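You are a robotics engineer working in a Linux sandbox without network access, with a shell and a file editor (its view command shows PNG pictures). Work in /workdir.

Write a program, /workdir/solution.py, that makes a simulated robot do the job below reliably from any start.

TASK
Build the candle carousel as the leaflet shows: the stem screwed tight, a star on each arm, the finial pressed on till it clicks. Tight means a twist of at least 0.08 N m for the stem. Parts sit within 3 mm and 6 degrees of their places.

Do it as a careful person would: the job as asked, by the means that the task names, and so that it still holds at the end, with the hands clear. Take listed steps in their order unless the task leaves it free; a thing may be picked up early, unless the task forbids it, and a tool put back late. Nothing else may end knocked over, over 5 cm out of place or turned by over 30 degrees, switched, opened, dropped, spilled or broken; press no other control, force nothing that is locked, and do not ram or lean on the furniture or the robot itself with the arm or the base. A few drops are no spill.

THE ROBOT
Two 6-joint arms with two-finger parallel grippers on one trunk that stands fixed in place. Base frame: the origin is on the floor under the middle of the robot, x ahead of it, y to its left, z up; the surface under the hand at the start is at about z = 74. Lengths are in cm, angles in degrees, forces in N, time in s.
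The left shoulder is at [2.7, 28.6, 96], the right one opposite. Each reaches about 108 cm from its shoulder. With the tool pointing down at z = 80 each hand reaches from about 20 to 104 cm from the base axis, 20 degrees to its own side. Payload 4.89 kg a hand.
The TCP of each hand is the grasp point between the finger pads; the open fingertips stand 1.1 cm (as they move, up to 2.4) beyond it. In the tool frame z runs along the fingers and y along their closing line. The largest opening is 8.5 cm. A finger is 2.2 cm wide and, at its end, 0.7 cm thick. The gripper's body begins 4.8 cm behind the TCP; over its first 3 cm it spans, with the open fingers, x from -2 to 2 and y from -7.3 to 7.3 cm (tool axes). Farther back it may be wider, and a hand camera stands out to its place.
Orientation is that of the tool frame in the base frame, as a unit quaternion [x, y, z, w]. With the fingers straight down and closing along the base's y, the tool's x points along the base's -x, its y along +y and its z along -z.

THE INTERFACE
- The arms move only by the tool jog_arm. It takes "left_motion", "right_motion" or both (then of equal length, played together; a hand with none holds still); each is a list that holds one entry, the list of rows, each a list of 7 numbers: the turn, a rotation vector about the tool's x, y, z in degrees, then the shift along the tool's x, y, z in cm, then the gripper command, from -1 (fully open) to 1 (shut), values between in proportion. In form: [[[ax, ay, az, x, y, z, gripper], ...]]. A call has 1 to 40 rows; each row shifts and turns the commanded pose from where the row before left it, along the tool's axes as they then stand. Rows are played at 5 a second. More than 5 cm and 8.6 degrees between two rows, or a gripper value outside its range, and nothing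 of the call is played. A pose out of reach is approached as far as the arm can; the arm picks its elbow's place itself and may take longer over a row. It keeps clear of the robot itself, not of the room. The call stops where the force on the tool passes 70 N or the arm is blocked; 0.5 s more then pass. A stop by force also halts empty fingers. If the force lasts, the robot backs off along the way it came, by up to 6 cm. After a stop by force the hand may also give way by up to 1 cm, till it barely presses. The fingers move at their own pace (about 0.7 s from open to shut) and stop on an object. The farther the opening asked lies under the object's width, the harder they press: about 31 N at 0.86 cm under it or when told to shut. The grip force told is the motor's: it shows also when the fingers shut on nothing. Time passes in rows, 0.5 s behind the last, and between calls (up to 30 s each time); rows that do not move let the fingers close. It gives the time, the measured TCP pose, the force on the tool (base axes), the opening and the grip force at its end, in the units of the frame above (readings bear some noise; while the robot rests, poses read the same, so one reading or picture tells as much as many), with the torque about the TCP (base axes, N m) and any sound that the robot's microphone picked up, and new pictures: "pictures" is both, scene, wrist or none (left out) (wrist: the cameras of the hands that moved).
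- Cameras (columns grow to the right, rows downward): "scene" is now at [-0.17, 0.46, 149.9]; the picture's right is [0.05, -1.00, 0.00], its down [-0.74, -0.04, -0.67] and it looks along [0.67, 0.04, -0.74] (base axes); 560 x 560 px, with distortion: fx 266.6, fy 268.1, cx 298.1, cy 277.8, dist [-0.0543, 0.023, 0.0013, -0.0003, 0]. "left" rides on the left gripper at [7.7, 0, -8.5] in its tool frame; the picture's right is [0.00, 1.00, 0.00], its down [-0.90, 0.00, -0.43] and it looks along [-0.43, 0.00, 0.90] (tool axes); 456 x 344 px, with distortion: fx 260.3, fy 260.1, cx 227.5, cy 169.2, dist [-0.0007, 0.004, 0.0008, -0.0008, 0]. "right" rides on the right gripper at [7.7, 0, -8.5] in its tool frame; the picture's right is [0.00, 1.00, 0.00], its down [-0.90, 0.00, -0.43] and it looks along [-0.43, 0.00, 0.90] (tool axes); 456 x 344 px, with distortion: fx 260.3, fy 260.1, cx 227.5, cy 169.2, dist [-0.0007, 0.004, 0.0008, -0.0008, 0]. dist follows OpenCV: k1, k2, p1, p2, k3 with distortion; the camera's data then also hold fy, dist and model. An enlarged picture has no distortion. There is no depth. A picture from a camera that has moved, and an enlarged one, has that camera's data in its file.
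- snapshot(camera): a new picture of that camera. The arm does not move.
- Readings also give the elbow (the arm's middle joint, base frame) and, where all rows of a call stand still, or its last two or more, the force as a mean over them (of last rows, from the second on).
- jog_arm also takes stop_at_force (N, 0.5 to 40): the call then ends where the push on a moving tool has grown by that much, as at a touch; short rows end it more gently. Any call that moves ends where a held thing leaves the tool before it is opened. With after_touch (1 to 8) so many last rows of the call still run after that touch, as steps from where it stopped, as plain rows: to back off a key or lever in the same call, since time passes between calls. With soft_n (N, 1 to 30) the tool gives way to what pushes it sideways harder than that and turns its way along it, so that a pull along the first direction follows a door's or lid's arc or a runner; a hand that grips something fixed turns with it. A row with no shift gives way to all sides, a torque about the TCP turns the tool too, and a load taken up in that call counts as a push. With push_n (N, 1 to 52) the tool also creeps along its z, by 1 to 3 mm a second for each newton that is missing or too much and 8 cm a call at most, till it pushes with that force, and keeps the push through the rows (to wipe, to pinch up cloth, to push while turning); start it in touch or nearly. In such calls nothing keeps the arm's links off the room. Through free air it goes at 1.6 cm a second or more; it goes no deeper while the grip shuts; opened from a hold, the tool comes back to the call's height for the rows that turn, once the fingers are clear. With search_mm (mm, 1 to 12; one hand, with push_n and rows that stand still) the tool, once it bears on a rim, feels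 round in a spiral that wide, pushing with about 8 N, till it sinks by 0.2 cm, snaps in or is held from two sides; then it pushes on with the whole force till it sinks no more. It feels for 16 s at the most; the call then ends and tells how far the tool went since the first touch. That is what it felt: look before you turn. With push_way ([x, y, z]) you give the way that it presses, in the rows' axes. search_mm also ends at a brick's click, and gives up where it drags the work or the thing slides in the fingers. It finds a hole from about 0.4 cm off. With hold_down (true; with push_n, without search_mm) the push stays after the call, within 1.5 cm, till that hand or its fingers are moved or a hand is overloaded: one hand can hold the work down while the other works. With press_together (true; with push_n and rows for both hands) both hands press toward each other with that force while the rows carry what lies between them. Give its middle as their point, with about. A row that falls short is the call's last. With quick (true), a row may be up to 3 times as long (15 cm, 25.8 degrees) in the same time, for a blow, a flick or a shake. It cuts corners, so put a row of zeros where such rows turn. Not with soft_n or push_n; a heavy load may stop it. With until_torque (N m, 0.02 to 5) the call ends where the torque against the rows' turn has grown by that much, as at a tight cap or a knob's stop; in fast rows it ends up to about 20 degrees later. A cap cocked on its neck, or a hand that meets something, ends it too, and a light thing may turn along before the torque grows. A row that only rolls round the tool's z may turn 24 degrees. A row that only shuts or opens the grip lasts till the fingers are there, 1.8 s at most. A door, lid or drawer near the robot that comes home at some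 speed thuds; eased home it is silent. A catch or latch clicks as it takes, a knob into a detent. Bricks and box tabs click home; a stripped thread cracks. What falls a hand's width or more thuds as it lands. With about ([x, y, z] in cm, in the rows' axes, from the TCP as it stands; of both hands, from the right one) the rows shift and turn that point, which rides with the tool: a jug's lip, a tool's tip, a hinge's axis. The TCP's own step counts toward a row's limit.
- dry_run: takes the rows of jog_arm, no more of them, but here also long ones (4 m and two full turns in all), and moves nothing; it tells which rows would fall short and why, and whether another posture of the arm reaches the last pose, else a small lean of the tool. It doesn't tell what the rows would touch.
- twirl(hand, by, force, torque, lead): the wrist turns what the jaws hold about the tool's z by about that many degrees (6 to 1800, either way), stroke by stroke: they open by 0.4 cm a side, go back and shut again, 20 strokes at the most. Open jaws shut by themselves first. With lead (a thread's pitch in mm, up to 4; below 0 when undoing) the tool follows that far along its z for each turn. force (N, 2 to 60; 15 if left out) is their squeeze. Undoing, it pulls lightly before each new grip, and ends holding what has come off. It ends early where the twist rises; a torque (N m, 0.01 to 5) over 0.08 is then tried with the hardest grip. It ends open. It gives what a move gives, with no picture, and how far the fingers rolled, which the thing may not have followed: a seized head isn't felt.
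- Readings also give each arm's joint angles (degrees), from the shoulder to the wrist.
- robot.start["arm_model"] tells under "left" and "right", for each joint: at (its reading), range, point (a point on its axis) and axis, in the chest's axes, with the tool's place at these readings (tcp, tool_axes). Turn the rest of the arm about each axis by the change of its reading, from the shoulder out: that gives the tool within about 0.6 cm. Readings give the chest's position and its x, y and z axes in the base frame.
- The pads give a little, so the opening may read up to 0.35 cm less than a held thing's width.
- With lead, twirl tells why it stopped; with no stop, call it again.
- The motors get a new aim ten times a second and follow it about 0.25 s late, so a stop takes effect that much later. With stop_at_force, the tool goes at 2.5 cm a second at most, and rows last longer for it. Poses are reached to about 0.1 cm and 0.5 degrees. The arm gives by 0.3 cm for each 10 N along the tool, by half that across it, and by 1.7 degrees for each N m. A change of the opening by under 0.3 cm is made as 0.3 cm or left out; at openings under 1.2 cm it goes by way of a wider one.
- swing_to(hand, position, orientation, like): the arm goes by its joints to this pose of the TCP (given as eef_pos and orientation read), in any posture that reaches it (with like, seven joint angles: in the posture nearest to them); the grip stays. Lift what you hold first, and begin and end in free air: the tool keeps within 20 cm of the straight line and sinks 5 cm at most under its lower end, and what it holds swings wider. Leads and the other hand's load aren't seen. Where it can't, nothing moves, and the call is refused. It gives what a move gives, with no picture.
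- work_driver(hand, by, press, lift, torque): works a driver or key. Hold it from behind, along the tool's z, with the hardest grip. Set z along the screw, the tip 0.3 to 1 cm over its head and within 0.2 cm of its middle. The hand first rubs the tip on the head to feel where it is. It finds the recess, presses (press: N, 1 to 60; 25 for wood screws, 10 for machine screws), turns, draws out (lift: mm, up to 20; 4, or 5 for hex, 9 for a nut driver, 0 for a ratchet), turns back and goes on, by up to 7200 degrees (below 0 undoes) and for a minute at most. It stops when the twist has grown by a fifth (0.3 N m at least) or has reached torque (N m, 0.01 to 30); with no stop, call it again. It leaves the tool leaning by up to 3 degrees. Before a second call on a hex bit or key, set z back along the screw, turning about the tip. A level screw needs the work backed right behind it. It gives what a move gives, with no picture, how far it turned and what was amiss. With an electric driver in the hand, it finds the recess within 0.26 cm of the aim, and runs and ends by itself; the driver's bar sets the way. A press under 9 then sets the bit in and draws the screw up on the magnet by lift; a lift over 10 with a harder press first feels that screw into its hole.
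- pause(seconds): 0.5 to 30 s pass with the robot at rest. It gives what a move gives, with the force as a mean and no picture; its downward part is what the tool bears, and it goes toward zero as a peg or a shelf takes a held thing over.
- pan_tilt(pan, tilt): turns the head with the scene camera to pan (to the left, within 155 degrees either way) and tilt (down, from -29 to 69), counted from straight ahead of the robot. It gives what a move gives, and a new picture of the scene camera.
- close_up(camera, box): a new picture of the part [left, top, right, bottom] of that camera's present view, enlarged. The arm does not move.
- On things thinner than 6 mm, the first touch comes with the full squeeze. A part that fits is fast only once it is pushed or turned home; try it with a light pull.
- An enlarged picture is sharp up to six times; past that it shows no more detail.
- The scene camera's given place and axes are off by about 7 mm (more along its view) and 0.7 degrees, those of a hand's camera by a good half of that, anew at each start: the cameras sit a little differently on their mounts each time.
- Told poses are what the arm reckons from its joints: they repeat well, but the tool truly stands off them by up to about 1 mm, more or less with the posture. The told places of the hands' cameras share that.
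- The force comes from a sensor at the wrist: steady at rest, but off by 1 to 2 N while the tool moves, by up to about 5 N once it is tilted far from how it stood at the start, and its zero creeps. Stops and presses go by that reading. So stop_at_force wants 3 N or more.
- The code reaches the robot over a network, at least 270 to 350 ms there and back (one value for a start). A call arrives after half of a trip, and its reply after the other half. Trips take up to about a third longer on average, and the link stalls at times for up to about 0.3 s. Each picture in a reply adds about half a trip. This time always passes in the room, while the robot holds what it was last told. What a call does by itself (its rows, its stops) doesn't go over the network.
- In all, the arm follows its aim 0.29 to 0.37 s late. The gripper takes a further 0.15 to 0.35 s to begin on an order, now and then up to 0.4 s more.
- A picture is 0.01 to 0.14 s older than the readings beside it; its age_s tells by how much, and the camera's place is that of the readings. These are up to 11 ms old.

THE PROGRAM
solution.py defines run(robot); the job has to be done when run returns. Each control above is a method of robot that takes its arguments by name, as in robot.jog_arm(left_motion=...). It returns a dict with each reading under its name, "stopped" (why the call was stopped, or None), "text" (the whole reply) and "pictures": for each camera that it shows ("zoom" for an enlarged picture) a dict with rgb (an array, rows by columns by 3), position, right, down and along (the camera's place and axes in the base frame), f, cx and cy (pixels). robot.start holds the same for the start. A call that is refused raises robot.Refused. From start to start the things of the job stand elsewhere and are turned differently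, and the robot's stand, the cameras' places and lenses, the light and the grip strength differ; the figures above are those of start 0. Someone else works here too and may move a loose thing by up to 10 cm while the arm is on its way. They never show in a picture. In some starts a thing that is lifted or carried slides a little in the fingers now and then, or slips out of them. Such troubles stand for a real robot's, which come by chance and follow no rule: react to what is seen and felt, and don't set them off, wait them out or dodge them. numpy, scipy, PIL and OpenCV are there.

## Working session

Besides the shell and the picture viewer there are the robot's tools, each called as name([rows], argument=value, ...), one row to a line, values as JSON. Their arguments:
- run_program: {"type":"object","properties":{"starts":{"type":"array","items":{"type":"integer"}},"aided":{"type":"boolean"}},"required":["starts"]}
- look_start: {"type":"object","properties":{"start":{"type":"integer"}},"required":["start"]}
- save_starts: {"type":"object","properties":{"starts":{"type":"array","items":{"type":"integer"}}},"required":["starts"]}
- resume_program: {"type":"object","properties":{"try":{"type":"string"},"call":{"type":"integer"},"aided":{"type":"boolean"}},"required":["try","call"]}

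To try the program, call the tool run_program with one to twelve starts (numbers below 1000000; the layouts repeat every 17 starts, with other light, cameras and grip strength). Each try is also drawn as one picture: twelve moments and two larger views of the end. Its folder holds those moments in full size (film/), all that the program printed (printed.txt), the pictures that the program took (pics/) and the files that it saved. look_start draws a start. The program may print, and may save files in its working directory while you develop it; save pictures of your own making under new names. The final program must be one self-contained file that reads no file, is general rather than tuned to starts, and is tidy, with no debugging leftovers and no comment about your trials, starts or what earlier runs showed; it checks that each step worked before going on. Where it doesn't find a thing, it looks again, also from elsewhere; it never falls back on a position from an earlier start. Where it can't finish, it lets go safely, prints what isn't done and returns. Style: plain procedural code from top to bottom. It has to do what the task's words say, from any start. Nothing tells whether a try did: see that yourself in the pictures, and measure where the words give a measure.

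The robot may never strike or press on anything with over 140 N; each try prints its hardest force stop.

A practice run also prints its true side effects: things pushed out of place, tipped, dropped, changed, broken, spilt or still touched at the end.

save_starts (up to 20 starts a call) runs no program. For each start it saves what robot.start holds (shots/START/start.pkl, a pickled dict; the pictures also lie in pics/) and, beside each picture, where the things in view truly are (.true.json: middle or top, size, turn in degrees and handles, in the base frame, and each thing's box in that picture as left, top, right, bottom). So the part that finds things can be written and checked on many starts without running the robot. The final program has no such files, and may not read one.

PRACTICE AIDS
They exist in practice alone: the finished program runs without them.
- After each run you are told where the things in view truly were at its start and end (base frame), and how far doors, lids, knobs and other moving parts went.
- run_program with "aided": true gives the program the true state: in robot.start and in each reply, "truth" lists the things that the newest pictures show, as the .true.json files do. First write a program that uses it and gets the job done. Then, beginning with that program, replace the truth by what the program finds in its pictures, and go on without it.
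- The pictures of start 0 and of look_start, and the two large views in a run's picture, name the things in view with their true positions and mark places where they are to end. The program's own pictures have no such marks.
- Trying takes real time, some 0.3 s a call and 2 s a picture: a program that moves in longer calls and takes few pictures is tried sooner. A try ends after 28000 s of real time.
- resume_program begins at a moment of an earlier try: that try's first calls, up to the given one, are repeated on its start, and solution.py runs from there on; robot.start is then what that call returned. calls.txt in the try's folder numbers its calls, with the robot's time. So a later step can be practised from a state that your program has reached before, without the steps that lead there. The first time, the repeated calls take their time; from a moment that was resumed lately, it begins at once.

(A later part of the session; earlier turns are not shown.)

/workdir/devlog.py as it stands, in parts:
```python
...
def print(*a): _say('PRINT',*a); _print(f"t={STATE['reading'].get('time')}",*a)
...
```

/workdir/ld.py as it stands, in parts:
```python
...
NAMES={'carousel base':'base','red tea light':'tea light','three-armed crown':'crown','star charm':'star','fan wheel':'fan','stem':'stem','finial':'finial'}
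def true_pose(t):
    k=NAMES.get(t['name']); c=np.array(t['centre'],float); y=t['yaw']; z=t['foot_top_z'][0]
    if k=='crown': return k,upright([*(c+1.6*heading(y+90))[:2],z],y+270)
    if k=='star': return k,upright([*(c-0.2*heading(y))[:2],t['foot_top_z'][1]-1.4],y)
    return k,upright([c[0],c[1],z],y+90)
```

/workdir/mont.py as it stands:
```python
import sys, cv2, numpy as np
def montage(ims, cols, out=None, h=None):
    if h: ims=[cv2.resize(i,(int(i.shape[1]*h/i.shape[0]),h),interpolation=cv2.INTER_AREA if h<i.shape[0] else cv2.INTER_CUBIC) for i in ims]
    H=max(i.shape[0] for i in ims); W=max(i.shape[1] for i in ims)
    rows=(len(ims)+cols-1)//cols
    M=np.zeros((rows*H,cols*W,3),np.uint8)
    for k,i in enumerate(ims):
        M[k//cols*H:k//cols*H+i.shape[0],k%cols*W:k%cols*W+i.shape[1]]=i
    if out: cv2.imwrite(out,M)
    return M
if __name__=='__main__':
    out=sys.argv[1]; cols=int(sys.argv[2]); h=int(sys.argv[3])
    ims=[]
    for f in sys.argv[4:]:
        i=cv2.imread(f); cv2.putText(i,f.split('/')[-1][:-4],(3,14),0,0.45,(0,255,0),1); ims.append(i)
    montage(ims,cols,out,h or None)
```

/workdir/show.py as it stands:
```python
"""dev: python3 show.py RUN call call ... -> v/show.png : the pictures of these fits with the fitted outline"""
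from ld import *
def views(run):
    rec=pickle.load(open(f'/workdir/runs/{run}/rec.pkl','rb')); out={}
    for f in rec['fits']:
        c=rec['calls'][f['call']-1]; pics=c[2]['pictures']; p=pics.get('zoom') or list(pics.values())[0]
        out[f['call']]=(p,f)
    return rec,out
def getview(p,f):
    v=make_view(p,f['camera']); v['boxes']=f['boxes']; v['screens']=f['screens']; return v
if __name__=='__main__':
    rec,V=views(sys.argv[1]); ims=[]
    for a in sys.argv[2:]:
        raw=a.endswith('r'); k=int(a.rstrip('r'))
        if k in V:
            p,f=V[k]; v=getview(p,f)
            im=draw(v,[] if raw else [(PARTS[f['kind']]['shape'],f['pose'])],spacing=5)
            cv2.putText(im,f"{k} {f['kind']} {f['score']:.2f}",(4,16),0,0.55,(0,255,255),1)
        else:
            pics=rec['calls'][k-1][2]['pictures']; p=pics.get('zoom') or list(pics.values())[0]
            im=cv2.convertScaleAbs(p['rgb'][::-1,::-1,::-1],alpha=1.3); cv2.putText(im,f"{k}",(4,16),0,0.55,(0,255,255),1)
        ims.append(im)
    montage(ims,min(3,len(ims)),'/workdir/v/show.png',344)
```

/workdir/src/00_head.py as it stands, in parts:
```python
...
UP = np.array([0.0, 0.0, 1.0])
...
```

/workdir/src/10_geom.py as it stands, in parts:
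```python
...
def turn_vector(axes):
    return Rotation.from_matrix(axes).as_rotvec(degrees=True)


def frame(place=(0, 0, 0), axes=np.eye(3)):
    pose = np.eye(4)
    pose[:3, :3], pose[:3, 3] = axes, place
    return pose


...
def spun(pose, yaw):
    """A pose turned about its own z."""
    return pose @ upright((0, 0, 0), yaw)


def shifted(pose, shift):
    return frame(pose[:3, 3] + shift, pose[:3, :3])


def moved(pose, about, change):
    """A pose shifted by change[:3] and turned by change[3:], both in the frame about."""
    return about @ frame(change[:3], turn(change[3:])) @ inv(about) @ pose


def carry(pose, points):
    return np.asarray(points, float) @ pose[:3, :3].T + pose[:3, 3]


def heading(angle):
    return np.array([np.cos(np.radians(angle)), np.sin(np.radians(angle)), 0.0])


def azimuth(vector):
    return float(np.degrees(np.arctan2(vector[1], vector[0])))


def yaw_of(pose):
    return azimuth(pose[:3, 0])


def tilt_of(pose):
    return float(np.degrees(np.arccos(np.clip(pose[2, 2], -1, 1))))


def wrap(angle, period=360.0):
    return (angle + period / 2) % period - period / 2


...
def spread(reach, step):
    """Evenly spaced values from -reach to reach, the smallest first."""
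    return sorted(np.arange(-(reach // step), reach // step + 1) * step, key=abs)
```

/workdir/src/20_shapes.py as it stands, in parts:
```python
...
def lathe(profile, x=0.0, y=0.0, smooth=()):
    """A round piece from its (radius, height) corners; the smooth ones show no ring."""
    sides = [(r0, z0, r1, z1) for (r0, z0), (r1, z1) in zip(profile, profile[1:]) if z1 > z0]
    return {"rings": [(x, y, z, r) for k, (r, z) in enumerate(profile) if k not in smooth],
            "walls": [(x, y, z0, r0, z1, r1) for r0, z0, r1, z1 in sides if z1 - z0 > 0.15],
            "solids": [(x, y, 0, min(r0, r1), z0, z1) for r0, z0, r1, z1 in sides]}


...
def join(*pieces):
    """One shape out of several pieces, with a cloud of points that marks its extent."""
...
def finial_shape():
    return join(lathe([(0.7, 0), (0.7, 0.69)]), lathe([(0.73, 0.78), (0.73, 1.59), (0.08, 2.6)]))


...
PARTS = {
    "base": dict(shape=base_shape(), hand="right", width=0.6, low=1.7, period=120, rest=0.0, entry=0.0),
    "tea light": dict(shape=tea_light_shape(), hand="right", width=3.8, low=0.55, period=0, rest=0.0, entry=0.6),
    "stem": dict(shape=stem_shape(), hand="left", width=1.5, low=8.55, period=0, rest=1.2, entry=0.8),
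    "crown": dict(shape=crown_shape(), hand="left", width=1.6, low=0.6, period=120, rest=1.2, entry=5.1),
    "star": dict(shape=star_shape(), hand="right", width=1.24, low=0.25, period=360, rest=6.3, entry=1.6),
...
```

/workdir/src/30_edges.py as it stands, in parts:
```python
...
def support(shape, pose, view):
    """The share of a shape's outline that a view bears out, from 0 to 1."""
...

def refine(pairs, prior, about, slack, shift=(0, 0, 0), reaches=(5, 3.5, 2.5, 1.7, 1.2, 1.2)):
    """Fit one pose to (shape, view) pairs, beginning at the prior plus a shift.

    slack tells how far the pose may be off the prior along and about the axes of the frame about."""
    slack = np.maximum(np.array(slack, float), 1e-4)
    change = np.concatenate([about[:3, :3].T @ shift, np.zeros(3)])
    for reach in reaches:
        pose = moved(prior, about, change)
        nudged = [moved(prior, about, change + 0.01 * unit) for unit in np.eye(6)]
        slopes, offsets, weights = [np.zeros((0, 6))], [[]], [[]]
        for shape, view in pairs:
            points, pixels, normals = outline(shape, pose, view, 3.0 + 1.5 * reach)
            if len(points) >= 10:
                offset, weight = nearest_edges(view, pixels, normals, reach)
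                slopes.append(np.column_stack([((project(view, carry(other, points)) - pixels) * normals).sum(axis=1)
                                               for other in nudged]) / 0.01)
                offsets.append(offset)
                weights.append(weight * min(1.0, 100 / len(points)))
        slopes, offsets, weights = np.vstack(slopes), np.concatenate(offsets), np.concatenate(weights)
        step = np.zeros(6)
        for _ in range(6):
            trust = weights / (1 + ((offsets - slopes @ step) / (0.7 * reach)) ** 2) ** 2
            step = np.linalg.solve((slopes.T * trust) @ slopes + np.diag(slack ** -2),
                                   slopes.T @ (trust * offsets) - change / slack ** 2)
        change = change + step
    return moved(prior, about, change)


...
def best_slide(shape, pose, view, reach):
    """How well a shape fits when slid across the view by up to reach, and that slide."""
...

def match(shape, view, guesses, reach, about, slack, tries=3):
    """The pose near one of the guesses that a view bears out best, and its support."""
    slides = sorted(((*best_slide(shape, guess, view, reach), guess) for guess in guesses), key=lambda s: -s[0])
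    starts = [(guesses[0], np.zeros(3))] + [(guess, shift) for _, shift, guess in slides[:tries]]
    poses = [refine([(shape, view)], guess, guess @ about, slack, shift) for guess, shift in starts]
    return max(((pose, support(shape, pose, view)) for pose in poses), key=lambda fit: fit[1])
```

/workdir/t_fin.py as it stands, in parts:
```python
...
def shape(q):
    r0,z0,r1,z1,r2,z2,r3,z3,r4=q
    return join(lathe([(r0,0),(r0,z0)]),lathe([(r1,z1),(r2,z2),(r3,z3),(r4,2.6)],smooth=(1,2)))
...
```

```bash
cd /workdir; ls runs | tail -20; ls runs/015_start6; nproc; cat t_fin.py | head -60; cat t_truth.py
```

```text
013_start3
013_start4
013_start5
013_start6
013_start7
013_start8
014_start0
014_start1
015_start0
015_start10
015_start11
015_start12
015_start2
015_start3
015_start4
015_start5
015_start6
015_start7
015_start8
015_start9
calls.txt
film
film.png
log.txt
pics
printed.txt
rec.pkl
solution.py
2
from show import *
D=[]
for run in ['014_start0','014_start1','015_start3','015_start4','015_start12']:
    rec,V=views(run)
    ks=[k for k,(p,f) in V.items() if f['kind']=='finial'][:3]
    for k in ks:
        p,f=V[k]; D.append((getview(p,f),f['guess'] if f['by']=='measure_load' else f['pose']))
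    if run in('014_start1','015_start4','015_start12'):
        p,f=V[max(k for k,(p,f) in V.items() if f['kind']=='finial')]; D.append((getview(p,f),f['pose']))
def shape(q):
    r0,z0,r1,z1,r2,z2,r3,z3,r4=q
    return join(lathe([(r0,0),(r0,z0)]),lathe([(r1,z1),(r2,z2),(r3,z3),(r4,2.6)],smooth=(1,2)))
def score(q,show=False):
    S=shape(q); out=[]
    for v,T in D:
        P=refine([(S,v)],T,T,[.1,.1,.02,.05,.05,0],reaches=(2,1.2))
        out.append(support(S,P,v))
    if show: print(np.round(out,2))
    return np.mean(out)
q=np.array([.7,.69,.73,.78,.73,1.59,.45,2.05,.08]); best=score(q,True); print(best)
for step in (0.04,0.02,0.01):
    for rep in range(2):
        for i in range(len(q)):
            for s in (step,-step):
                while True:
                    q2=q.copy(); q2[i]+=s; sc=score(q2)
                    if sc>best: best,q=sc,q2
                    else: break
    print(step,best,q.round(3).tolist())
score(q,True)
from show import *
for run in sys.argv[2:]:
    rec,V=views(run)
    for k,(p,f) in V.items():
        if sys.argv[1] not in (f['kind'],f['by'],'all'): continue
        tr=rec['calls'][k-1][2].get('truth') or []
        c=[(t,true_pose(t)[1]) for t in tr if NAMES.get(t['name'])==f['kind']]
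        if not c: print(k,f['kind'],'no truth'); continue
        t,T=min(c,key=lambda q:norm(q[1][:3,3]-f['pose'][:3,3]))
        per=PARTS[f['kind']]['period'] or 1e-6
        print(k,f['by'][:8],f['kind'],f"{f['score']:.2f}",'fit-true',f['pose'][:3,3]-T[:3,3],f"{wrap(yaw_of(f['pose'])-yaw_of(T),per):.1f}",'guess-true',f['guess'][:3,3]-T[:3,3],f"{wrap(yaw_of(f['guess'])-yaw_of(T),per):.1f}",t.get('size'),{a:b for a,b in t.items() if a not in('name','centre','size','yaw','box','foot_top_z','boxes')})
```

View /workdir/start0/pics/000_scene.png

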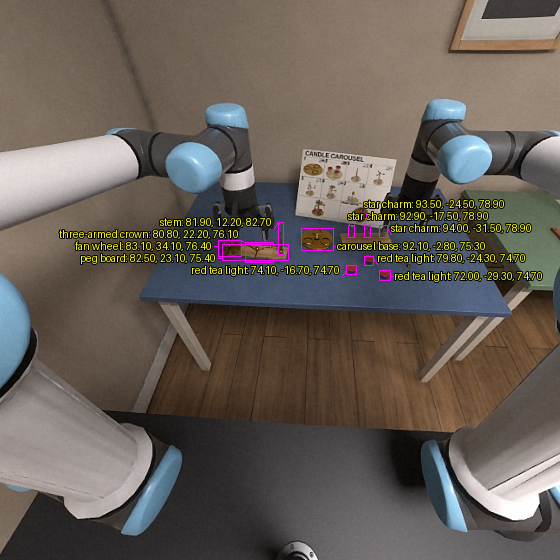

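```bash
cd /workdir && for s in 6 9 11; do echo "== $s"; grep -n -i "left the tool\|PRINT\|thud" runs/015_start$s/log.txt | cut -c1-260; done; cat runs/015_start6/printed.txt | tail -60 | cut -c1-220
```

```text
== 6
115:[147|346.2]     jog_arm r (80.74 -7.30 95.75) F (0.1 -0.5 -0.2) gap 0.0 stopped in row 14 (right hand): the held thing left the tool; the commanded pose is now th ['heard: thud']
116:[147|346.2] PRINT Setback: the right hand did not get where it was sent.
118:[149|348.6] PRINT Setback: the star slipped out of the fingers.
186:[231|493.8] PRINT Setback: the star was not found.
222:[276|563.3] PRINT Setback: the star was not found.
258:[321|633.3] PRINT Setback: the star was not found.
294:[366|702.3] PRINT Setback: the star was not found.
330:[411|770.3] PRINT Setback: the star was not found.
331:[413|775.3] PRINT Not done: the stars, the fan, the finial
== 9
11:[21|28.8]     jog_arm r (79.19 -4.80 78.91) F (0.8 -0.2 0.4) gap 0.0 stopped in row 12 (right hand): the held thing left the tool; the commanded pose is now th 
14:[24|31.8] PRINT Setback: the base did not come along.
81:[107|170.9]     jog_arm l (95.04 11.05 88.63) F (-0.3 -1.0 1.5) gap 0.48 stopped in row 5 (left hand): the held thing left the tool; the commanded pose is now the  
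83:[109|173.4] PRINT Setback: the stem slipped out of the fingers.
99:[134|209.1] PRINT Setback: the stem was not found.
115:[159|245.7] PRINT Setback: the stem was not found.
131:[184|281.7] PRINT Setback: the stem was not found.
147:[209|318.2] PRINT Setback: the stem was not found.
148:[211|322.6] PRINT Not done: the stem, the crown, the stars, the fan, the finial
== 11
11:[22|33.2]     jog_arm r (74.84 -3.18 78.87) F (0.2 0.5 -0.6) gap 0.0 stopped in row 13 (right hand): the held thing left the tool; the commanded pose is now th 
14:[25|36.6] PRINT Setback: the base did not come along.
126:[156|364.4]     jog_arm r (78.52 -15.76 93.91) F (-0.2 0.1 -0.3) gap 0.0 stopped in row 17 (right hand): the held thing left the tool; the commanded pose is now th ['heard: thud']
127:[156|364.4] PRINT Setback: the right hand did not get where it was sent.
129:[158|366.6] PRINT Setback: the star slipped out of the fingers.
197:[243|516.8] PRINT Setback: the star was not found.
233:[288|584.3] PRINT Setback: the star was not found.
269:[333|656.6] PRINT Setback: the star was not found.
305:[378|730.5] PRINT Setback: the star was not found.
341:[423|801.8] PRINT Setback: the star was not found.
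342:[425|806.7] PRINT Not done: the stars, the fan, the finial
t=346.2 Setback: the right hand did not get where it was sent.
t=348.6 Setback: the star slipped out of the fingers.
t=493.8 Setback: the star was not found.
t=563.3 Setback: the star was not found.
t=633.3 Setback: the star was not found.
t=702.3 Setback: the star was not found.
t=770.3 Setback: the star was not found.
t=775.3 Not done: the stars, the fan, the finial
real 1041s
```

```bash
cd /workdir && cut -c1-200 runs/015_start4/log.txt | head -150
```

```text
[3|3.1]    calibrate pads 0.77 (0.35 -0.28 -0.46) yaw 0.0 tilt 0.1 d (0.35 -0.28 -0.46) (-0.1 -0.1 0.0) 0.3s
[5|3.1] calibrate left True (0.30 0.15 0.54)
[9|9.7]    calibrate pads 0.79 (-0.06 0.09 -0.30) yaw 0.1 tilt 0.1 d (-0.06 0.09 -0.30) (-0.0 0.1 0.1) 0.3s
[11|9.7] calibrate right True (-0.10 -0.21 0.23)
[14|13.2] survey sta(95.0 -36.2) sta(95.2 -29.2) sta(95.4 -22.2) bas(88.4 -3.6) tea(80.8 -27.6) tea(71.6 -32.4) tea(71.6 -14.8) fan(85.6 32.4) ste(82.0 11.2) cro(83.6 20.8) fin(87.2 -46.0)
[16|18.1]    sight base 0.68 (88.64 -3.48 73.95) yaw 12.7 tilt 0.0 d (0.24 0.12 -0.05) (-0.0 0.0 12.7) 1.2s
[16|18.1] choose_grasp base att (4 -20 -4)
[19|24.5]    sight base 0.61 (88.66 -3.47 73.99) yaw 12.8 tilt 0.1 d (0.02 0.01 0.04) (-0.0 0.1 0.1) 0.5s
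[19|24.5] home_in miss (-0.013 -0.053 0.008)
[20|27.4] set_fingers 0.0 -> 0.56 F(-0.9 -0.8 0.6)
[22|34.5] set_fingers 1.6 -> 1.58 F(-0.6 0.6 0.7)
[24|36.3]    sight base 0.61 (71.05 -2.04 73.98) yaw 12.7 tilt 0.0 d (-0.04 0.03 0.03) (-0.0 -0.0 0.0) 1.7s
[24|36.3] choose_grasp tea light att (0 -15 -1)
[26|40.7]    sight tea light 0.80 (80.84 -27.44 74.04) yaw 0.0 tilt 0.1 d (0.04 0.16 0.04) (0.0 0.1 -0.0) 0.7s
[26|40.7] choose_grasp tea light att (0 -15 -1)
[29|45.2]    sight tea light 0.83 (80.83 -27.42 74.06) yaw -0.0 tilt 0.1 d (-0.01 0.01 0.03) (-0.1 0.0 0.0) 0.3s
[30|47.5] home_in miss (-0.010 0.048 -0.015)
[31|49.1] set_fingers 0.0 -> 3.8 F(-0.2 -0.2 0.7)
[34|53.8]    sight base 0.65 (71.08 -2.01 74.00) yaw 12.7 tilt 0.0 d (0.03 0.02 0.02) (-0.0 0.0 -0.0) 0.6s
[35|53.8]    measure_load tea light 0.69 (75.39 -1.09 79.03) yaw 27.6 tilt 0.3 d (0.02 -0.04 0.04) (0.1 0.2 0.0) 0.4s
[35|53.8]    measure_load tea light 0.71 (75.43 -1.07 79.00) yaw 27.6 tilt 0.1 d (0.06 -0.02 0.01) (0.1 -0.0 0.0) 0.2s
[40|64.5] home_in miss (0.048 -0.012 -0.019)
[41|67.8]     jog_arm r (75.07 -1.14 78.01) F (0.0 0.5 1.5) gap 3.8 stopped in row 12 (right hand): the force on the tool changed by as much as was asked; the 
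[42|67.8]    measure_load tea light 0.73 (75.32 -0.99 75.00) yaw 27.6 tilt 0.3 d (-0.00 -0.00 -0.00) (0.0 0.1 0.0) 0.4s
[42|67.8]    measure_load tea light 0.75 (75.37 -0.97 74.97) yaw 27.6 tilt 0.6 d (0.05 0.02 -0.04) (-0.0 -0.2 -0.0) 0.2s
[42|67.8] is_seated tea light True d (-0.05 0.05 0.10) tilt 0.3 dyaw -0.2
[43|70.5] set_fingers 4.8 -> 4.85 F(-0.4 0.4 1.0)
[45|72.3]    sight tea light 0.83 (75.37 -1.00 74.96) yaw 27.7 tilt 0.1 d (0.00 0.04 0.05) (-0.1 -0.0 -0.0) 0.3s
[45|72.3] is_seated tea light True d (0.00 0.04 0.05) tilt 0.1 dyaw 0.0
[45|72.3] choose_grasp tea light att (0 -15 4)
[47|76.0]    sight tea light 0.82 (71.48 -32.46 74.05) yaw 0.0 tilt 0.0 d (-0.12 -0.06 0.05) (-0.0 -0.0 -0.0) 0.3s
[47|76.0] choose_grasp tea light att (-0 -15 4)
[50|80.3]    sight tea light 0.83 (71.48 -32.42 74.08) yaw -0.0 tilt 0.1 d (-0.00 0.03 0.03) (0.0 0.1 0.0) 0.3s
[50|80.3] home_in miss (-0.005 0.024 0.032)
[51|83.0] set_fingers 0.0 -> 3.76 F(-0.6 -0.3 0.6)
[54|88.2]    sight base 0.63 (71.08 -2.05 74.00) yaw 12.7 tilt 0.0 d (0.01 -0.03 -0.01) (-0.0 -0.0 0.0) 0.7s
[55|88.2]    measure_load tea light 0.72 (68.16 1.22 78.93) yaw 27.5 tilt 0.1 d (0.01 -0.02 -0.00) (-0.0 -0.0 0.0) 0.2s
[55|88.2]    measure_load tea light 0.72 (68.15 1.22 78.93) yaw 27.5 tilt 0.1 d (0.01 -0.02 -0.00) (-0.0 0.0 0.0) 0.1s
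[60|98.6] home_in miss (0.030 0.069 -0.044)
[61|101.7]     jog_arm r (67.85 0.98 78.03) F (0.0 0.8 1.7) gap 3.76 stopped in row 11 (right hand): the force on the tool changed by as much as was asked; the 
[62|101.7]    measure_load tea light 0.72 (68.10 1.12 75.03) yaw 28.0 tilt 0.1 d (0.00 0.00 -0.00) (0.0 -0.1 0.0) 0.4s
[62|101.7]    measure_load tea light 0.73 (68.12 1.13 75.01) yaw 28.0 tilt 0.2 d (0.02 0.01 -0.02) (0.0 -0.2 0.0) 0.2s
[62|101.7] is_seated tea light True d (0.00 -0.07 0.13) tilt 0.1 dyaw 0.3
[63|104.3] set_fingers 4.8 -> 4.72 F(-0.6 0.6 0.8)
[65|106.1]    sight tea light 0.82 (68.09 1.12 74.95) yaw 27.7 tilt 0.0 d (-0.01 -0.06 0.06) (0.1 -0.0 -0.0) 0.4s
[65|106.1] is_seated tea light True d (-0.01 -0.06 0.06) tilt 0.0 dyaw 0.0
[65|106.1] choose_grasp tea light att (7 -13 20)
[67|109.1]    sight tea light 0.81 (71.60 -14.95 74.06) yaw -0.0 tilt 0.0 d (0.00 -0.15 0.06) (-0.0 0.0 -0.0) 0.5s
[67|109.1] choose_grasp tea light att (7 -13 20)
[70|113.6]    sight tea light 0.83 (71.59 -14.91 74.04) yaw -0.0 tilt 0.0 d (-0.01 0.04 -0.02) (0.0 0.0 0.0) 0.4s
[70|113.6] home_in miss (0.015 0.024 -0.018)
[71|117.0] set_fingers 0.0 -> 3.76 F(-1.0 0.7 0.5)
[74|121.2]    sight base 0.62 (71.09 -2.05 73.98) yaw 12.7 tilt 0.1 d (0.01 -0.00 -0.02) (-0.0 0.0 -0.0) 0.6s
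[75|121.2]    measure_load tea light 0.75 (69.87 -6.28 78.95) yaw -17.2 tilt 0.4 d (0.00 -0.01 -0.01) (-0.1 0.0 0.0) 0.4s
[75|121.2]    measure_load tea light 0.75 (69.87 -6.27 78.94) yaw -17.2 tilt 0.4 d (0.01 -0.01 -0.01) (-0.0 0.0 0.0) 0.2s
[80|131.9] home_in miss (-0.060 -0.006 -0.017)
[81|135.2]     jog_arm r (69.55 -6.32 78.02) F (-0.7 0.5 1.6) gap 3.76 stopped in row 12 (right hand): the force on the tool changed by as much as was asked; the 
[82|135.2]    measure_load tea light 0.76 (69.86 -6.24 74.97) yaw -17.2 tilt 0.1 d (0.00 0.00 -0.00) (0.0 -0.0 0.0) 0.4s
[82|135.2]    measure_load tea light 0.76 (69.88 -6.24 74.95) yaw -17.2 tilt 0.2 d (0.02 0.01 -0.01) (0.1 -0.1 0.0) 0.2s
[82|135.2] is_seated tea light True d (0.08 0.01 0.09) tilt 0.1 dyaw 0.1
[83|138.0] set_fingers 4.8 -> 4.75 F(-0.9 0.7 1.1)
[85|139.8]    sight tea light 0.83 (69.84 -6.24 74.93) yaw -17.3 tilt 0.1 d (0.05 0.01 0.05) (-0.1 0.0 -0.0) 0.3s
[85|139.8] is_seated tea light True d (0.05 0.01 0.05) tilt 0.1 dyaw -0.0
[86|143.4] choose_grasp stem att (-4 -14 -2)
[88|146.0]    sight stem 0.71 (81.96 11.04 75.16) yaw -0.0 tilt 0.1 d (-0.04 -0.16 -0.04) (-0.0 0.1 0.0) 0.3s
[88|146.0] choose_grasp stem att (-4 -14 -2)
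[91|152.8]    sight stem 0.76 (82.08 11.07 75.10) yaw -0.0 tilt 0.2 d (0.12 0.02 -0.06) (0.0 0.1 0.0) 0.3s
[91|152.8] home_in miss (0.062 0.027 -0.065)
[92|155.3] set_fingers 0.0 -> 1.49 F(-0.2 1.1 1.1)
[95|159.4]    sight base 0.62 (71.07 -2.08 73.95) yaw 12.8 tilt 0.1 d (-0.02 -0.03 -0.02) (-0.0 -0.0 0.1) 0.6s
[96|159.4]    measure_load stem 0.69 (71.07 -2.10 80.08) yaw -2.0 tilt 0.5 d (-0.07 0.03 -0.00) (0.4 0.4 -0.0) 0.4s
[96|159.4]    measure_load stem 0.69 (71.08 -2.10 80.00) yaw -2.0 tilt 1.0 d (-0.06 0.02 -0.08) (0.6 1.0 -0.0) 0.2s
[101|170.2] home_in miss (0.040 -0.017 -0.043)
[102|174.0]     jog_arm l (70.75 -1.94 87.04) F (2.8 0.3 -2.3) gap 1.49 stopped in row 15 (left hand): the force on the tool changed by as much as was asked; the  
[103|174.0]    measure_load stem 0.65 (71.11 -2.09 75.77) yaw -2.4 tilt 0.2 d (-0.03 -0.02 -0.03) (-0.1 0.4 0.0) 0.4s
[103|174.0]    measure_load stem 0.65 (71.14 -2.10 75.72) yaw -2.4 tilt 0.5 d (-0.01 -0.03 -0.08) (0.0 0.7 0.0) 0.2s
[103|174.0] is_seated stem True d (0.04 -0.01 -0.08) tilt 0.2 dyaw -0.2
[104|176.7] set_fingers 2.5 -> 2.51 F(-0.1 0.9 0.5)
[106|179.2]    sight stem 0.62 (71.05 -2.05 75.89) yaw -2.2 tilt 0.1 d (-0.02 0.03 0.03) (0.1 0.1 -0.0) 0.3s
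[106|179.2] is_seated stem True d (-0.02 0.03 0.03) tilt 0.1 dyaw -0.0
[107|179.2]    sight base 0.60 (71.07 -2.03 73.96) yaw 12.7 tilt 0.1 d (-0.00 0.05 0.01) (0.0 -0.0 -0.1) 0.4s
[107|179.2] choose_grasp stem att (-0 -0 7)
[110|187.1]    sight stem 0.68 (71.06 -2.08 75.84) yaw -2.3 tilt 0.1 d (-0.01 -0.05 -0.02) (-0.1 0.1 0.0) 0.3s
[110|187.1] home_in miss (-0.026 -0.004 0.035)
[111|189.7] set_fingers 0.0 -> 1.49 F(-0.1 0.2 0.2)
[112|254.9]     twirl l (71.09 -2.07 86.54) F (-0.5 0.3 -0.4) gap 2.41  ['fingers rolled: 1060.0', 'strokes: 7']
[113|277.6]     twirl l (71.11 -2.07 86.52) F (0.0 0.3 -0.5) gap 2.41 the twist at the wrist rose to the torque asked for ['fingers rolled: 8.0', 'strokes: 2', 'stopped: the twist at the wrist rose to
[114|279.2] set_fingers 3.4 -> 3.4 F(0.1 0.9 -0.7)
[116|281.7]    sight base 0.58 (71.04 -2.04 74.03) yaw 12.7 tilt 0.1 d (-0.03 -0.01 0.06) (0.0 -0.0 -0.0) 0.6s
[117|281.7]    sight stem 0.61 (71.04 -2.04 75.63) yaw 12.7 tilt 0.1 d (0.00 0.01 0.01) (0.1 0.1 -0.0) 0.5s
[117|281.7] is_seated stem True d (0.00 0.01 0.01) tilt 0.1 dyaw -0.0
[117|281.7] choose_grasp crown att (-3 -15 -7)
[119|286.4]    sight crown 0.61 (83.72 20.93 75.14) yaw 50.6 tilt 0.1 d (0.12 0.13 -0.06) (-0.0 0.0 2.6) 0.6s
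[119|286.4] choose_grasp crown att (-3 -15 -4)
[122|291.4]    sight crown 0.63 (83.74 20.93 75.13) yaw 50.4 tilt 0.1 d (0.02 0.00 -0.01) (0.0 0.0 -0.2) 0.8s
[122|291.4] home_in miss (0.008 -0.045 0.022)
[123|294.2] set_fingers 0.0 -> 1.58 F(-0.2 0.0 -0.3)
[126|298.9]    sight base 0.53 (71.05 -2.04 73.97) yaw 12.7 tilt 0.1 d (0.01 0.00 -0.06) (0.0 -0.0 0.0) 0.6s
[128|298.9]    measure_load crown 0.60 (70.89 -1.97 94.11) yaw 62.4 tilt 1.1 d (-0.00 0.02 -0.08) (-0.7 -0.6 -10.3) 1.1s
[128|298.9]    measure_load crown 0.63 (70.79 -1.97 94.18) yaw 62.7 tilt 0.8 d (-0.10 0.01 -0.01) (-0.4 -0.5 -9.9) 1.1s
[133|311.6] home_in miss (0.087 0.052 0.063)
[134|313.9]     jog_arm l (70.70 -2.22 93.89) F (-0.2 0.8 0.6) gap 1.55 stopped in row 7 (left hand): the force on the tool changed by as much as was asked; the c 
[135|313.9]    measure_load crown 0.61 (70.97 -2.15 90.60) yaw 72.6 tilt 0.5 d (-0.00 -0.00 0.01) (0.1 0.2 -0.2) 1.1s
[135|313.9]    measure_load crown 0.63 (70.87 -2.17 90.68) yaw 72.9 tilt 0.6 d (-0.10 -0.02 0.08) (0.4 0.1 0.2) 1.1s
[135|313.9] is_seated crown False d (-0.09 -0.09 5.03) tilt 0.5 dyaw -0.2
[138|320.7]    sight base 0.57 (71.05 -2.09 73.96) yaw 12.8 tilt 0.1 d (0.00 -0.04 -0.01) (-0.0 -0.0 0.1) 0.5s
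[140|320.7]    measure_load crown 0.61 (71.07 -2.02 94.16) yaw 72.5 tilt 0.2 d (-0.00 0.00 -0.00) (0.0 0.0 -0.1) 2.2s
[140|320.7]    measure_load crown 0.62 (70.97 -2.04 94.23) yaw 72.9 tilt 0.6 d (-0.10 -0.02 0.07) (0.3 0.1 0.3) 0.8s
[145|333.4] home_in miss (0.080 -0.005 0.046)
[146|335.9]     jog_arm l (70.74 -2.18 93.87) F (-0.2 0.4 0.3) gap 1.55 stopped in row 8 (left hand): the force on the tool changed by as much as was asked; the c 
[147|335.9]    measure_load crown 0.62 (71.00 -2.08 90.58) yaw 72.9 tilt 0.3 d (-0.00 0.00 -0.00) (0.0 0.0 -0.1) 1.0s
[147|335.9]    measure_load crown 0.64 (70.91 -2.09 90.65) yaw 73.2 tilt 0.5 d (-0.09 -0.02 0.07) (0.2 -0.2 0.2) 0.8s
[147|335.9] is_seated crown False d (-0.06 0.01 5.02) tilt 0.3 dyaw 0.1
[150|342.6]    sight base 0.57 (71.05 -2.06 73.98) yaw 12.6 tilt 0.0 d (-0.00 0.02 0.02) (0.0 -0.0 -0.2) 0.6s
[152|342.6]    measure_load crown 0.61 (71.05 -2.11 94.22) yaw 72.6 tilt 0.4 d (0.00 -0.00 0.00) (-0.1 -0.2 -0.1) 1.2s
[152|342.6]    measure_load crown 0.63 (70.96 -2.13 94.29) yaw 73.0 tilt 0.3 d (-0.09 -0.02 0.07) (0.2 -0.1 0.2) 1.0s
[157|355.5] home_in miss (-0.078 -0.049 0.058)
[158|358.1]     jog_arm l (70.75 -2.25 93.86) F (0.0 0.5 1.1) gap 1.55 stopped in row 9 (left hand): the force on the tool changed by as much as was asked; the c 
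[159|358.1]    measure_load crown 0.63 (71.01 -2.15 90.57) yaw 72.6 tilt 0.4 d (-0.00 -0.00 0.00) (0.1 0.2 -0.1) 0.9s
[159|358.1]    measure_load crown 0.64 (70.92 -2.17 90.64) yaw 72.9 tilt 0.5 d (-0.09 -0.02 0.07) (0.2 -0.1 0.2) 0.8s
[159|358.1] is_seated crown False d (0.08 -0.02 4.99) tilt 0.4 dyaw 0.0
[162|364.7]    sight base 0.57 (71.03 -2.10 73.96) yaw 12.7 tilt 0.1 d (-0.02 -0.05 -0.02) (-0.0 -0.0 0.1) 0.7s
[164|364.7]    measure_load crown 0.61 (71.01 -2.17 94.20) yaw 71.9 tilt 0.3 d (0.00 -0.00 -0.01) (-0.1 -0.1 -0.1) 1.0s
[164|364.7]    measure_load crown 0.62 (70.91 -2.19 94.27) yaw 72.3 tilt 0.4 d (-0.10 -0.02 0.07) (0.2 -0.0 0.2) 0.8s
[167|374.3] home_in miss (0.014 -0.003 0.042)
[168|380.6]     jog_arm l (70.94 -2.13 88.78) F (-0.5 0.4 0.5) gap 1.55 stopped in row 27 (left hand): the force on the tool changed by as much as was asked; the  
[169|380.6]    measure_load crown 0.59 (71.21 -2.04 85.49) yaw 72.9 tilt 0.3 d (-0.00 0.01 -0.00) (0.0 0.0 -0.2) 1.2s
[169|380.6]    measure_load crown 0.61 (71.12 -2.06 85.56) yaw 73.2 tilt 0.3 d (-0.09 -0.01 0.07) (0.2 -0.1 0.2) 0.8s
[169|380.6] is_seated crown True d (0.02 -0.01 -0.07) tilt 0.3 dyaw 0.2
[170|384.7] set_fingers 2.5 -> 2.57 F(-0.1 0.7 -0.4)
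[172|386.6]    sight crown 0.58 (71.11 -2.09 85.53) yaw 73.2 tilt 0.2 d (0.06 0.00 -0.03) (0.1 0.1 0.5) 0.8s
[172|386.6] is_seated crown True d (0.06 0.00 -0.03) tilt 0.2 dyaw 0.5
[173|390.8] choose_grasp star att (-1 -15 3)
[175|393.7]    sight star 0.58 (94.68 -36.24 80.25) yaw 176.7 tilt 0.1 d (-0.27 -0.05 -0.05) (-0.0 0.1 -1.3) 0.3s
[175|393.7] choose_grasp star att (-1 -15 2)
[178|398.2]    sight star 0.61 (94.75 -36.23 80.29) yaw 176.9 tilt 0.1 d (0.06 0.01 0.04) (-0.1 0.0 0.2) 0.4s
[178|398.2] home_in miss (0.044 0.036 -0.011)
[179|401.0] set_fingers 0.0 -> 1.25 F(-0.7 -0.1 0.6)
[181|407.5]     jog_arm r (78.07 1.20 97.23) F (0.3 -1.3 -1.1) gap 1.25  ['right hand out of reach, approached as far as the arm can: row 17 (row 17: joint 3 at its end (1 is at the shoulder); short b
[181|407.5] PRINT Setback: the right hand did not get where it was sent.
[182|408.9]     jog_arm r (77.46 2.28 96.00) F (-0.1 -1.5 -0.9) gap 1.25  ['right hand out of reach, approached as far as the arm can: row 1 (row 1: joint 3 at its end (1 is at the shoulder); short by
[182|408.9] PRINT Setback: the right hand did not get where it was sent.
[183|410.1]     jog_arm r (77.30 2.56 95.65) F (0.4 -1.0 -1.1) gap 1.25  ['right hand out of reach, approached as far as the arm can: row 1 (row 1: joint 3 at its end (1 is at the shoulder); short by 
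[184|410.1]    sight crown 0.72 (71.08 -2.09 85.56) yaw 73.2 tilt 0.1 d (-0.03 -0.01 0.03) (-0.2 -0.1 0.0) 0.5s
[185|410.1]    measure_load star 0.64 (77.19 2.23 92.73) yaw 73.5 tilt 0.7 d (-0.04 0.01 -0.02) (0.5 0.1 -0.7) 1.1s
[185|410.1]    measure_load star 0.65 (77.19 2.24 92.75) yaw 73.6 tilt 0.6 d (-0.04 0.02 -0.01) (0.5 0.2 -0.6) 0.4s
[191|422.4] home_in miss (0.019 -0.035 -0.027)
[192|427.2]     jog_arm r (72.97 4.41 88.58) F (0.2 -1.4 0.2) gap 1.25 stopped in row 19 (right hand): the force on the tool changed by as much as was asked; the 
[193|427.2]    measure_load star 0.64 (72.88 4.04 85.67) yaw 73.3 tilt 0.4 d (-0.00 0.00 0.00) (-0.1 -0.0 0.2) 0.5s
[193|427.2]    measure_load star 0.64 (72.89 4.08 85.70) yaw 73.3 tilt 0.7 d (0.01 0.04 0.04) (-0.1 0.3 0.3) 0.4s
```

View /workdir/runs/015_start4/film.png

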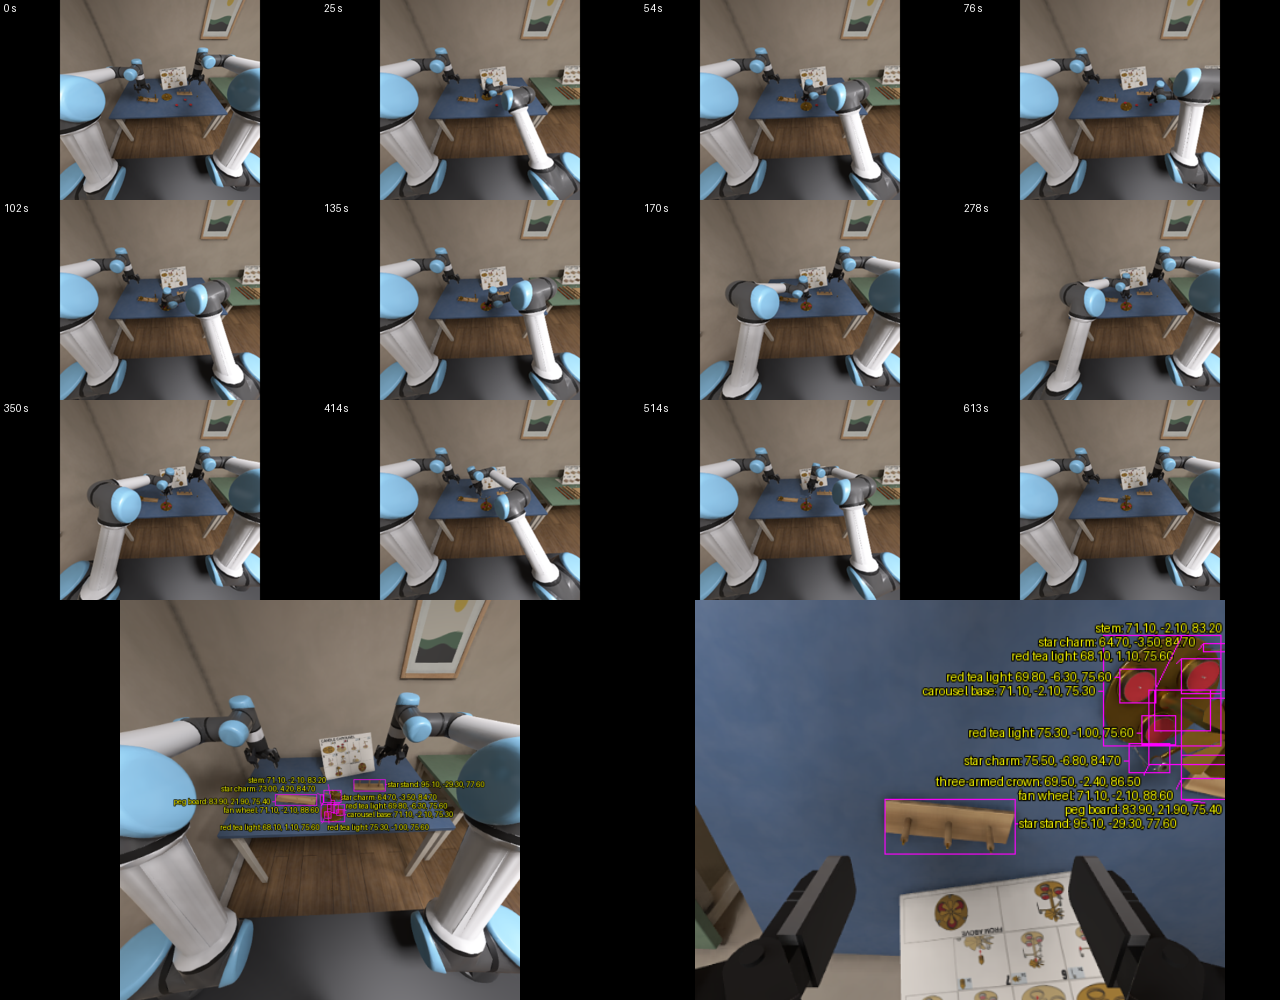

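```bash
cd /workdir && cat > t_bias.py <<'E'
from ld import *
import collections
out=collections.defaultdict(list)
for run in sorted(glob.glob('runs/01[45]_start*')):
    try: rec=pickle.load(open(run+'/rec.pkl','rb'))
    except Exception: continue
    F=rec['fits']
    for a,b in zip(F,F[1:]):
        if a['by']=='measure_load' and b['by']=='measure_load' and a['call']==b['call']:
            tr=rec['calls'][a['call']-1][2].get('truth') or []
            c=[true_pose(t)[1] for t in tr if NAMES.get(t['name'])==a['kind']]
            if not c: continue
            T=min(c,key=lambda q:norm(q[:3,3]-a['pose'][:3,3]))
            ray=a['pose'][:3,3]-a['camera'][:3,3]; h=heading(azimuth(ray)); s=np.cross(UP,h)
            e=lambda P:[(P[:3,3]-T[:3,3])@h,(P[:3,3]-T[:3,3])@s,(P[:3,3]-T[:3,3])[2]]
            out[a['kind']].append(e(a['pose'])+e(b['pose'])+[a['score'],b['score']])
for k,v in out.items():
    v=np.array(v); print(k,len(v)); print('  mean',v.mean(0)); print('  std ',v.std(0)); print('  max ',np.abs(v).max(0))
# the seats as measured from over them
out=collections.defaultdict(list)
for run in sorted(glob.glob('runs/01[45]_start*')):
    try: rec=pickle.load(open(run+'/rec.pkl','rb'))
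    except Exception: continue
    for a in rec['fits']:
        if a['by']=='sight' and a['score']>0.4:
            tr=rec['calls'][a['call']-1][2].get('truth') or []
            c=[true_pose(t)[1] for t in tr if NAMES.get(t['name'])==a['kind']]
            if not c: continue
            T=min(c,key=lambda q:norm(q[:3,3]-a['pose'][:3,3]))
            ray=a['pose'][:3,3]-a['camera'][:3,3]; h=heading(azimuth(ray)); s=np.cross(UP,h)
            d=a['pose'][:3,3]-T[:3,3]
            if norm(d)<1: out[a['kind']].append([d@h,d@s,d[2]])
for k,v in out.items():
    v=np.array(v); print('sight',k,len(v),'mean',v.mean(0),'std',v.std(0),'max',np.abs(v).max(0))
E
python3 t_bias.py; grep -h "is_seated" runs/01[45]_start*/log.txt | awk '{print $3,$4,($3=="tea"?$5:"")}' | sort | uniq -c; python3 - <<'E'
import pickle
r=pickle.load(open('/workdir/runs/015_start4/rec.pkl','rb'))
for j in r['start']['arm_model']['right']['joints'] if 'joints' in r['start']['arm_model']['right'] else r['start']['arm_model']['right'].items(): print(j)
E
```

```text
tea light 66
  mean [0.01 0.02 0.1  0.03 0.02 0.08 0.71 0.72]
  std  [0.05 0.05 0.05 0.05 0.05 0.04 0.04 0.03]
  max  [0.15 0.18 0.22 0.14 0.18 0.19 0.77 0.77]
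stem 20
  mean [ 0.05 -0.01 -0.13  0.1  -0.01 -0.22  0.66  0.67]
  std  [0.06 0.04 0.04 0.04 0.04 0.06 0.02 0.02]
  max  [0.12 0.08 0.21 0.18 0.07 0.35 0.69 0.7 ]
crown 26
  mean [ 0.05 -0.01 -0.02  0.03 -0.01 -0.01  0.59  0.59]
  std  [0.07 0.04 0.08 0.03 0.04 0.07 0.04 0.04]
  max  [0.18 0.09 0.25 0.08 0.09 0.22 0.64 0.64]
star 38
  mean [ 0.02 -0.01 -0.04 -0.   -0.01 -0.02  0.58  0.59]
  std  [0.06 0.04 0.03 0.06 0.04 0.04 0.04 0.04]
  max  [0.14 0.08 0.12 0.17 0.08 0.1  0.69 0.69]
fan 6
  mean [ 0.02 -0.   -0.03  0.01 -0.   -0.02  0.69  0.7 ]
  std  [0.05 0.03 0.06 0.05 0.03 0.06 0.01 0.01]
  max  [0.1  0.06 0.11 0.08 0.06 0.11 0.71 0.71]
finial 46
  mean [-0.28  0.01  0.44 -0.31  0.02  0.48  0.46  0.46]
  std  [0.17 0.03 0.19 0.12 0.03 0.14 0.03 0.02]
  max  [0.42 0.08 0.59 0.42 0.1  0.6  0.48 0.48]
sight base 182 mean [0.   0.01 0.  ] std [0.05 0.05 0.08] max [0.13 0.13 0.24]
sight tea light 117 mean [0.03 0.01 0.06] std [0.05 0.05 0.04] max [0.13 0.14 0.15]
sight stem 60 mean [ 0.01  0.01 -0.07] std [0.06 0.04 0.06] max [0.13 0.1  0.19]
sight crown 80 mean [ 0.03 -0.02  0.12] std [0.08 0.05 0.25] max [0.24 0.22 0.6 ]
sight star 73 mean [-0.04  0.02 -0.01] std [0.06 0.05 0.06] max [0.25 0.14 0.26]
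sight fan 15 mean [-0.03  0.01 -0.06] std [0.04 0.03 0.05] max [0.12 0.06 0.18]
sight finial 13 mean [ 0.09  0.03 -0.03] std [0.07 0.03 0.09] max [0.21 0.08 0.22]
      4 crown False 
     24 crown True 
     10 fan True 
     28 finial False 
      7 finial True 
      7 star False 
     40 star True 
     34 stem True 
     78 tea light True
('at', [-0.1, 16.28, 0.0, 80.42, 96.73, 90.02, -0.09])
('range', [[-170.0, 170.0], [-95.0, 112.0], [0.0, 0.0], [2.0, 164.0], [-66.0, 273.0], [-170.0, 170.0], [-175.0, 175.0]])
('point', [[6.0, -42.0, 0.0], [6.02, -28.2, 0.0], [6.02, -28.2, 0.0], [17.92, -41.32, 40.79], [56.85, -41.38, 36.22], [56.87, -28.68, 36.22], [66.87, -28.7, 26.22]])
('axis', [[0.0, 0.0, 1.0], [0.0017, 1.0, 0.0], [0.0, 0.0, 0.0], [0.0017, 1.0, 0.0], [-0.0017, -1.0, 0.0], [-1.0, 0.0017, -0.0003], [0.0003, -0.0003, -1.0]])
('slides', [False, False, False, False, False, False, False])
('tcp', [66.88, -28.71, 12.02])
('tool_axes', [[-1.0, 0.0001, -0.0003], [0.0001, 1.0, -0.0003], [0.0003, -0.0003, -1.0]])
```

```bash
cd /workdir && cp -r src src_015 && python3 - <<'E'
import re
p='src/20_shapes.py'; s=open(p).read()
s=s.replace("""    return join(lathe([(0.7, 0), (0.7, 0.69)]), lathe([(0.73, 0.78), (0.73, 1.59), (0.08, 2.6)]))""",
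"""    return join(lathe([(0.7, 0), (0.7, 0.68)]),
                lathe([(0.69, 0.74), (0.73, 1.68), (0.45, 2.05), (0.08, 2.6)], smooth=(1, 2)))""")
open(p,'w').write(s)
p='src/30_edges.py'; s=open(p).read()
s=s.replace('''def refine(pairs, prior, about, slack, shift=(0, 0, 0), reaches=(5, 3.5, 2.5, 1.7, 1.2, 1.2)):
    """Fit one pose to (shape, view) pairs, beginning at the prior plus a shift.

    slack tells how far the pose may be off the prior along and about the axes of the frame about."""
    slack = np.maximum(np.array(slack, float), 1e-4)
    change = np.concatenate([about[:3, :3].T @ shift, np.zeros(3)])
''','''def refine(pairs, prior, about, slack, start=None, reaches=(5, 3.5, 2.5, 1.7, 1.2, 1.2)):
    """Fit one pose to (shape, view) pairs, beginning at the prior or at another start.

    slack tells how far the pose may be off the prior along and about the axes of the frame about."""
    slack = np.maximum(np.array(slack, float), 1e-4)
    offset = np.eye(4) if start is None else inv(about) @ start @ inv(prior) @ about
    change = np.concatenate([offset[:3, 3], turn_vector(offset[:3, :3])])
''')
a=s.index('def match(')
s=s[:a]+'''def match(shape, view, guesses, reach, slack, about=None, tries=3):
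    """The pose near one of the guesses that a view bears out best, and its support.

    slack holds in the frame about on the shape; without one, in upright axes at its middle."""
    def fit(guess, start):
        pivot = frame(carry(guess, shape["middle"])) if about is None else guess @ about
        pose = refine([(shape, view)], guess, pivot, slack, start)
        return support(shape, pose, view), pose, guess

    slides = sorted(((*best_slide(shape, guess, view, reach), guess) for guess in guesses), key=lambda s: -s[0])
    fits = [fit(guesses[0], None)] + [fit(guess, shifted(guess, shift)) for _, shift, guess in slides[:tries]]
    score, pose, guess = max(fits, key=lambda option: option[0])
    # A fit that rests on part of the outline only is shaken loose by small hops.
    for hop in np.vstack([np.diag(np.minimum(slack, [0.25, 0.25, 0.25, 4, 4, 5]))[k] * [[1], [-1]] for k in range(6)]):
        if 0.25 < score < 0.56 and norm(hop / [0.1, 0.1, 0.1, 2, 2, 2]) > 1:
            pivot = frame(carry(pose, shape["middle"])) if about is None else pose @ about
            score, pose, guess = max((score, pose, guess), fit(guess, moved(pose, pivot, hop)), key=lambda o: o[0])
    return pose, score


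'''
open(p,'w').write(s)
E
cat > t_hop.py <<'E'
from show import *
import collections
res=collections.defaultdict(list)
for run in sorted(glob.glob('runs/015_start*')):
    run=run.split('/')[1]
    rec,V=views(run)
    for k,(p,f) in V.items():
        if f['by']!='sight' or f['kind'] not in sys.argv[1:] or f['score']<0.25: continue
        kind=f['kind']; part=PARTS[kind]; view=getview(p,f); guess=f['guess']
        tr=rec['calls'][k-1][2].get('truth') or []
        c=[true_pose(t)[1] for t in tr if NAMES.get(t['name'])==kind]
        if not c: continue
        T=min(c,key=lambda q:norm(q[:3,3]-f['pose'][:3,3]))
        onseat=guess[2,3]>83
        reach,spin,tilt=(0.6,60,4) if onseat else (1.4,16,0.3)
        away = heading(azimuth(guess[:3, 3] - view["camera"][:3, 3]))
        guesses = [shifted(spun(guess, yaw), step * away) for yaw in spread(min(spin, part["period"] / 2), 4) for step in spread(reach, 0.6)]
        slack = [2, 2, 0.15, tilt, tilt, 5 if part["period"] else 0]
        t=time.time(); pose,score=match(part['shape'],view,guesses,reach,slack)
        if abs(score-f['score'])>0.02 or score<0.45: print(run,k,kind,f"{f['score']:.2f} -> {score:.2f}",f['pose'][:3,3]-T[:3,3],pose[:3,3]-T[:3,3],f"{wrap(yaw_of(pose)-yaw_of(T),part['period'] or 1e-6):.1f} {tilt_of(pose):.1f} {time.time()-t:.1f}s")
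        res[kind].append((f['score'],score))
for k,v in res.items(): print(k,len(v),np.mean(v,0),np.min(v,0))
E
python3 t_hop.py star finial
```

```text
015_start12 151 star 0.40 -> 0.68 [0.04 0.02 0.22] [0.05 0.15 0.07] -0.3 3.7 0.8s
015_start12 216 finial 0.47 -> 0.57 [ 0.21 -0.01 -0.22] [ 0.09 -0.   -0.1 ] 0.0 0.1 0.3s
015_start12 219 finial 0.46 -> 0.61 [ 0.15 -0.02 -0.04] [ 0.2  -0.02 -0.09] -0.0 0.1 0.3s
015_start12 244 finial 0.51 -> 0.65 [0.02 0.01 0.01] [-0.07 -0.04  0.17] -0.0 0.1 0.3s
015_start3 157 star 0.41 -> 0.69 [0.01 0.1  0.26] [0.02 0.22 0.09] 0.2 3.9 0.8s
015_start3 222 finial 0.45 -> 0.58 [ 0.18  0.05 -0.16] [ 0.1   0.05 -0.11] 0.0 0.0 0.3s
015_start3 225 finial 0.54 -> 0.61 [0.06 0.03 0.01] [ 0.12  0.03 -0.05] -0.0 0.1 0.3s
015_start4 263 finial 0.48 -> 0.63 [ 0.1   0.02 -0.07] [ 0.13  0.01 -0.12] 0.0 0.0 0.2s
015_start4 266 finial 0.50 -> 0.63 [ 0.13  0.05 -0.03] [ 0.19  0.04 -0.08] -0.0 0.1 0.2s
015_start4 278 finial 0.48 -> 0.69 [0.09 0.09 0.14] [0.05 0.06 0.07] 0.0 0.5 0.2s
015_start6 173 star 0.38 -> 0.68 [-0.02  0.02  0.12] [-0.02  0.2   0.04] 0.1 4.1 0.8s
star 56 [0.59 0.6 ] [0.38 0.48]
finial 8 [0.49 0.62] [0.45 0.57]
```

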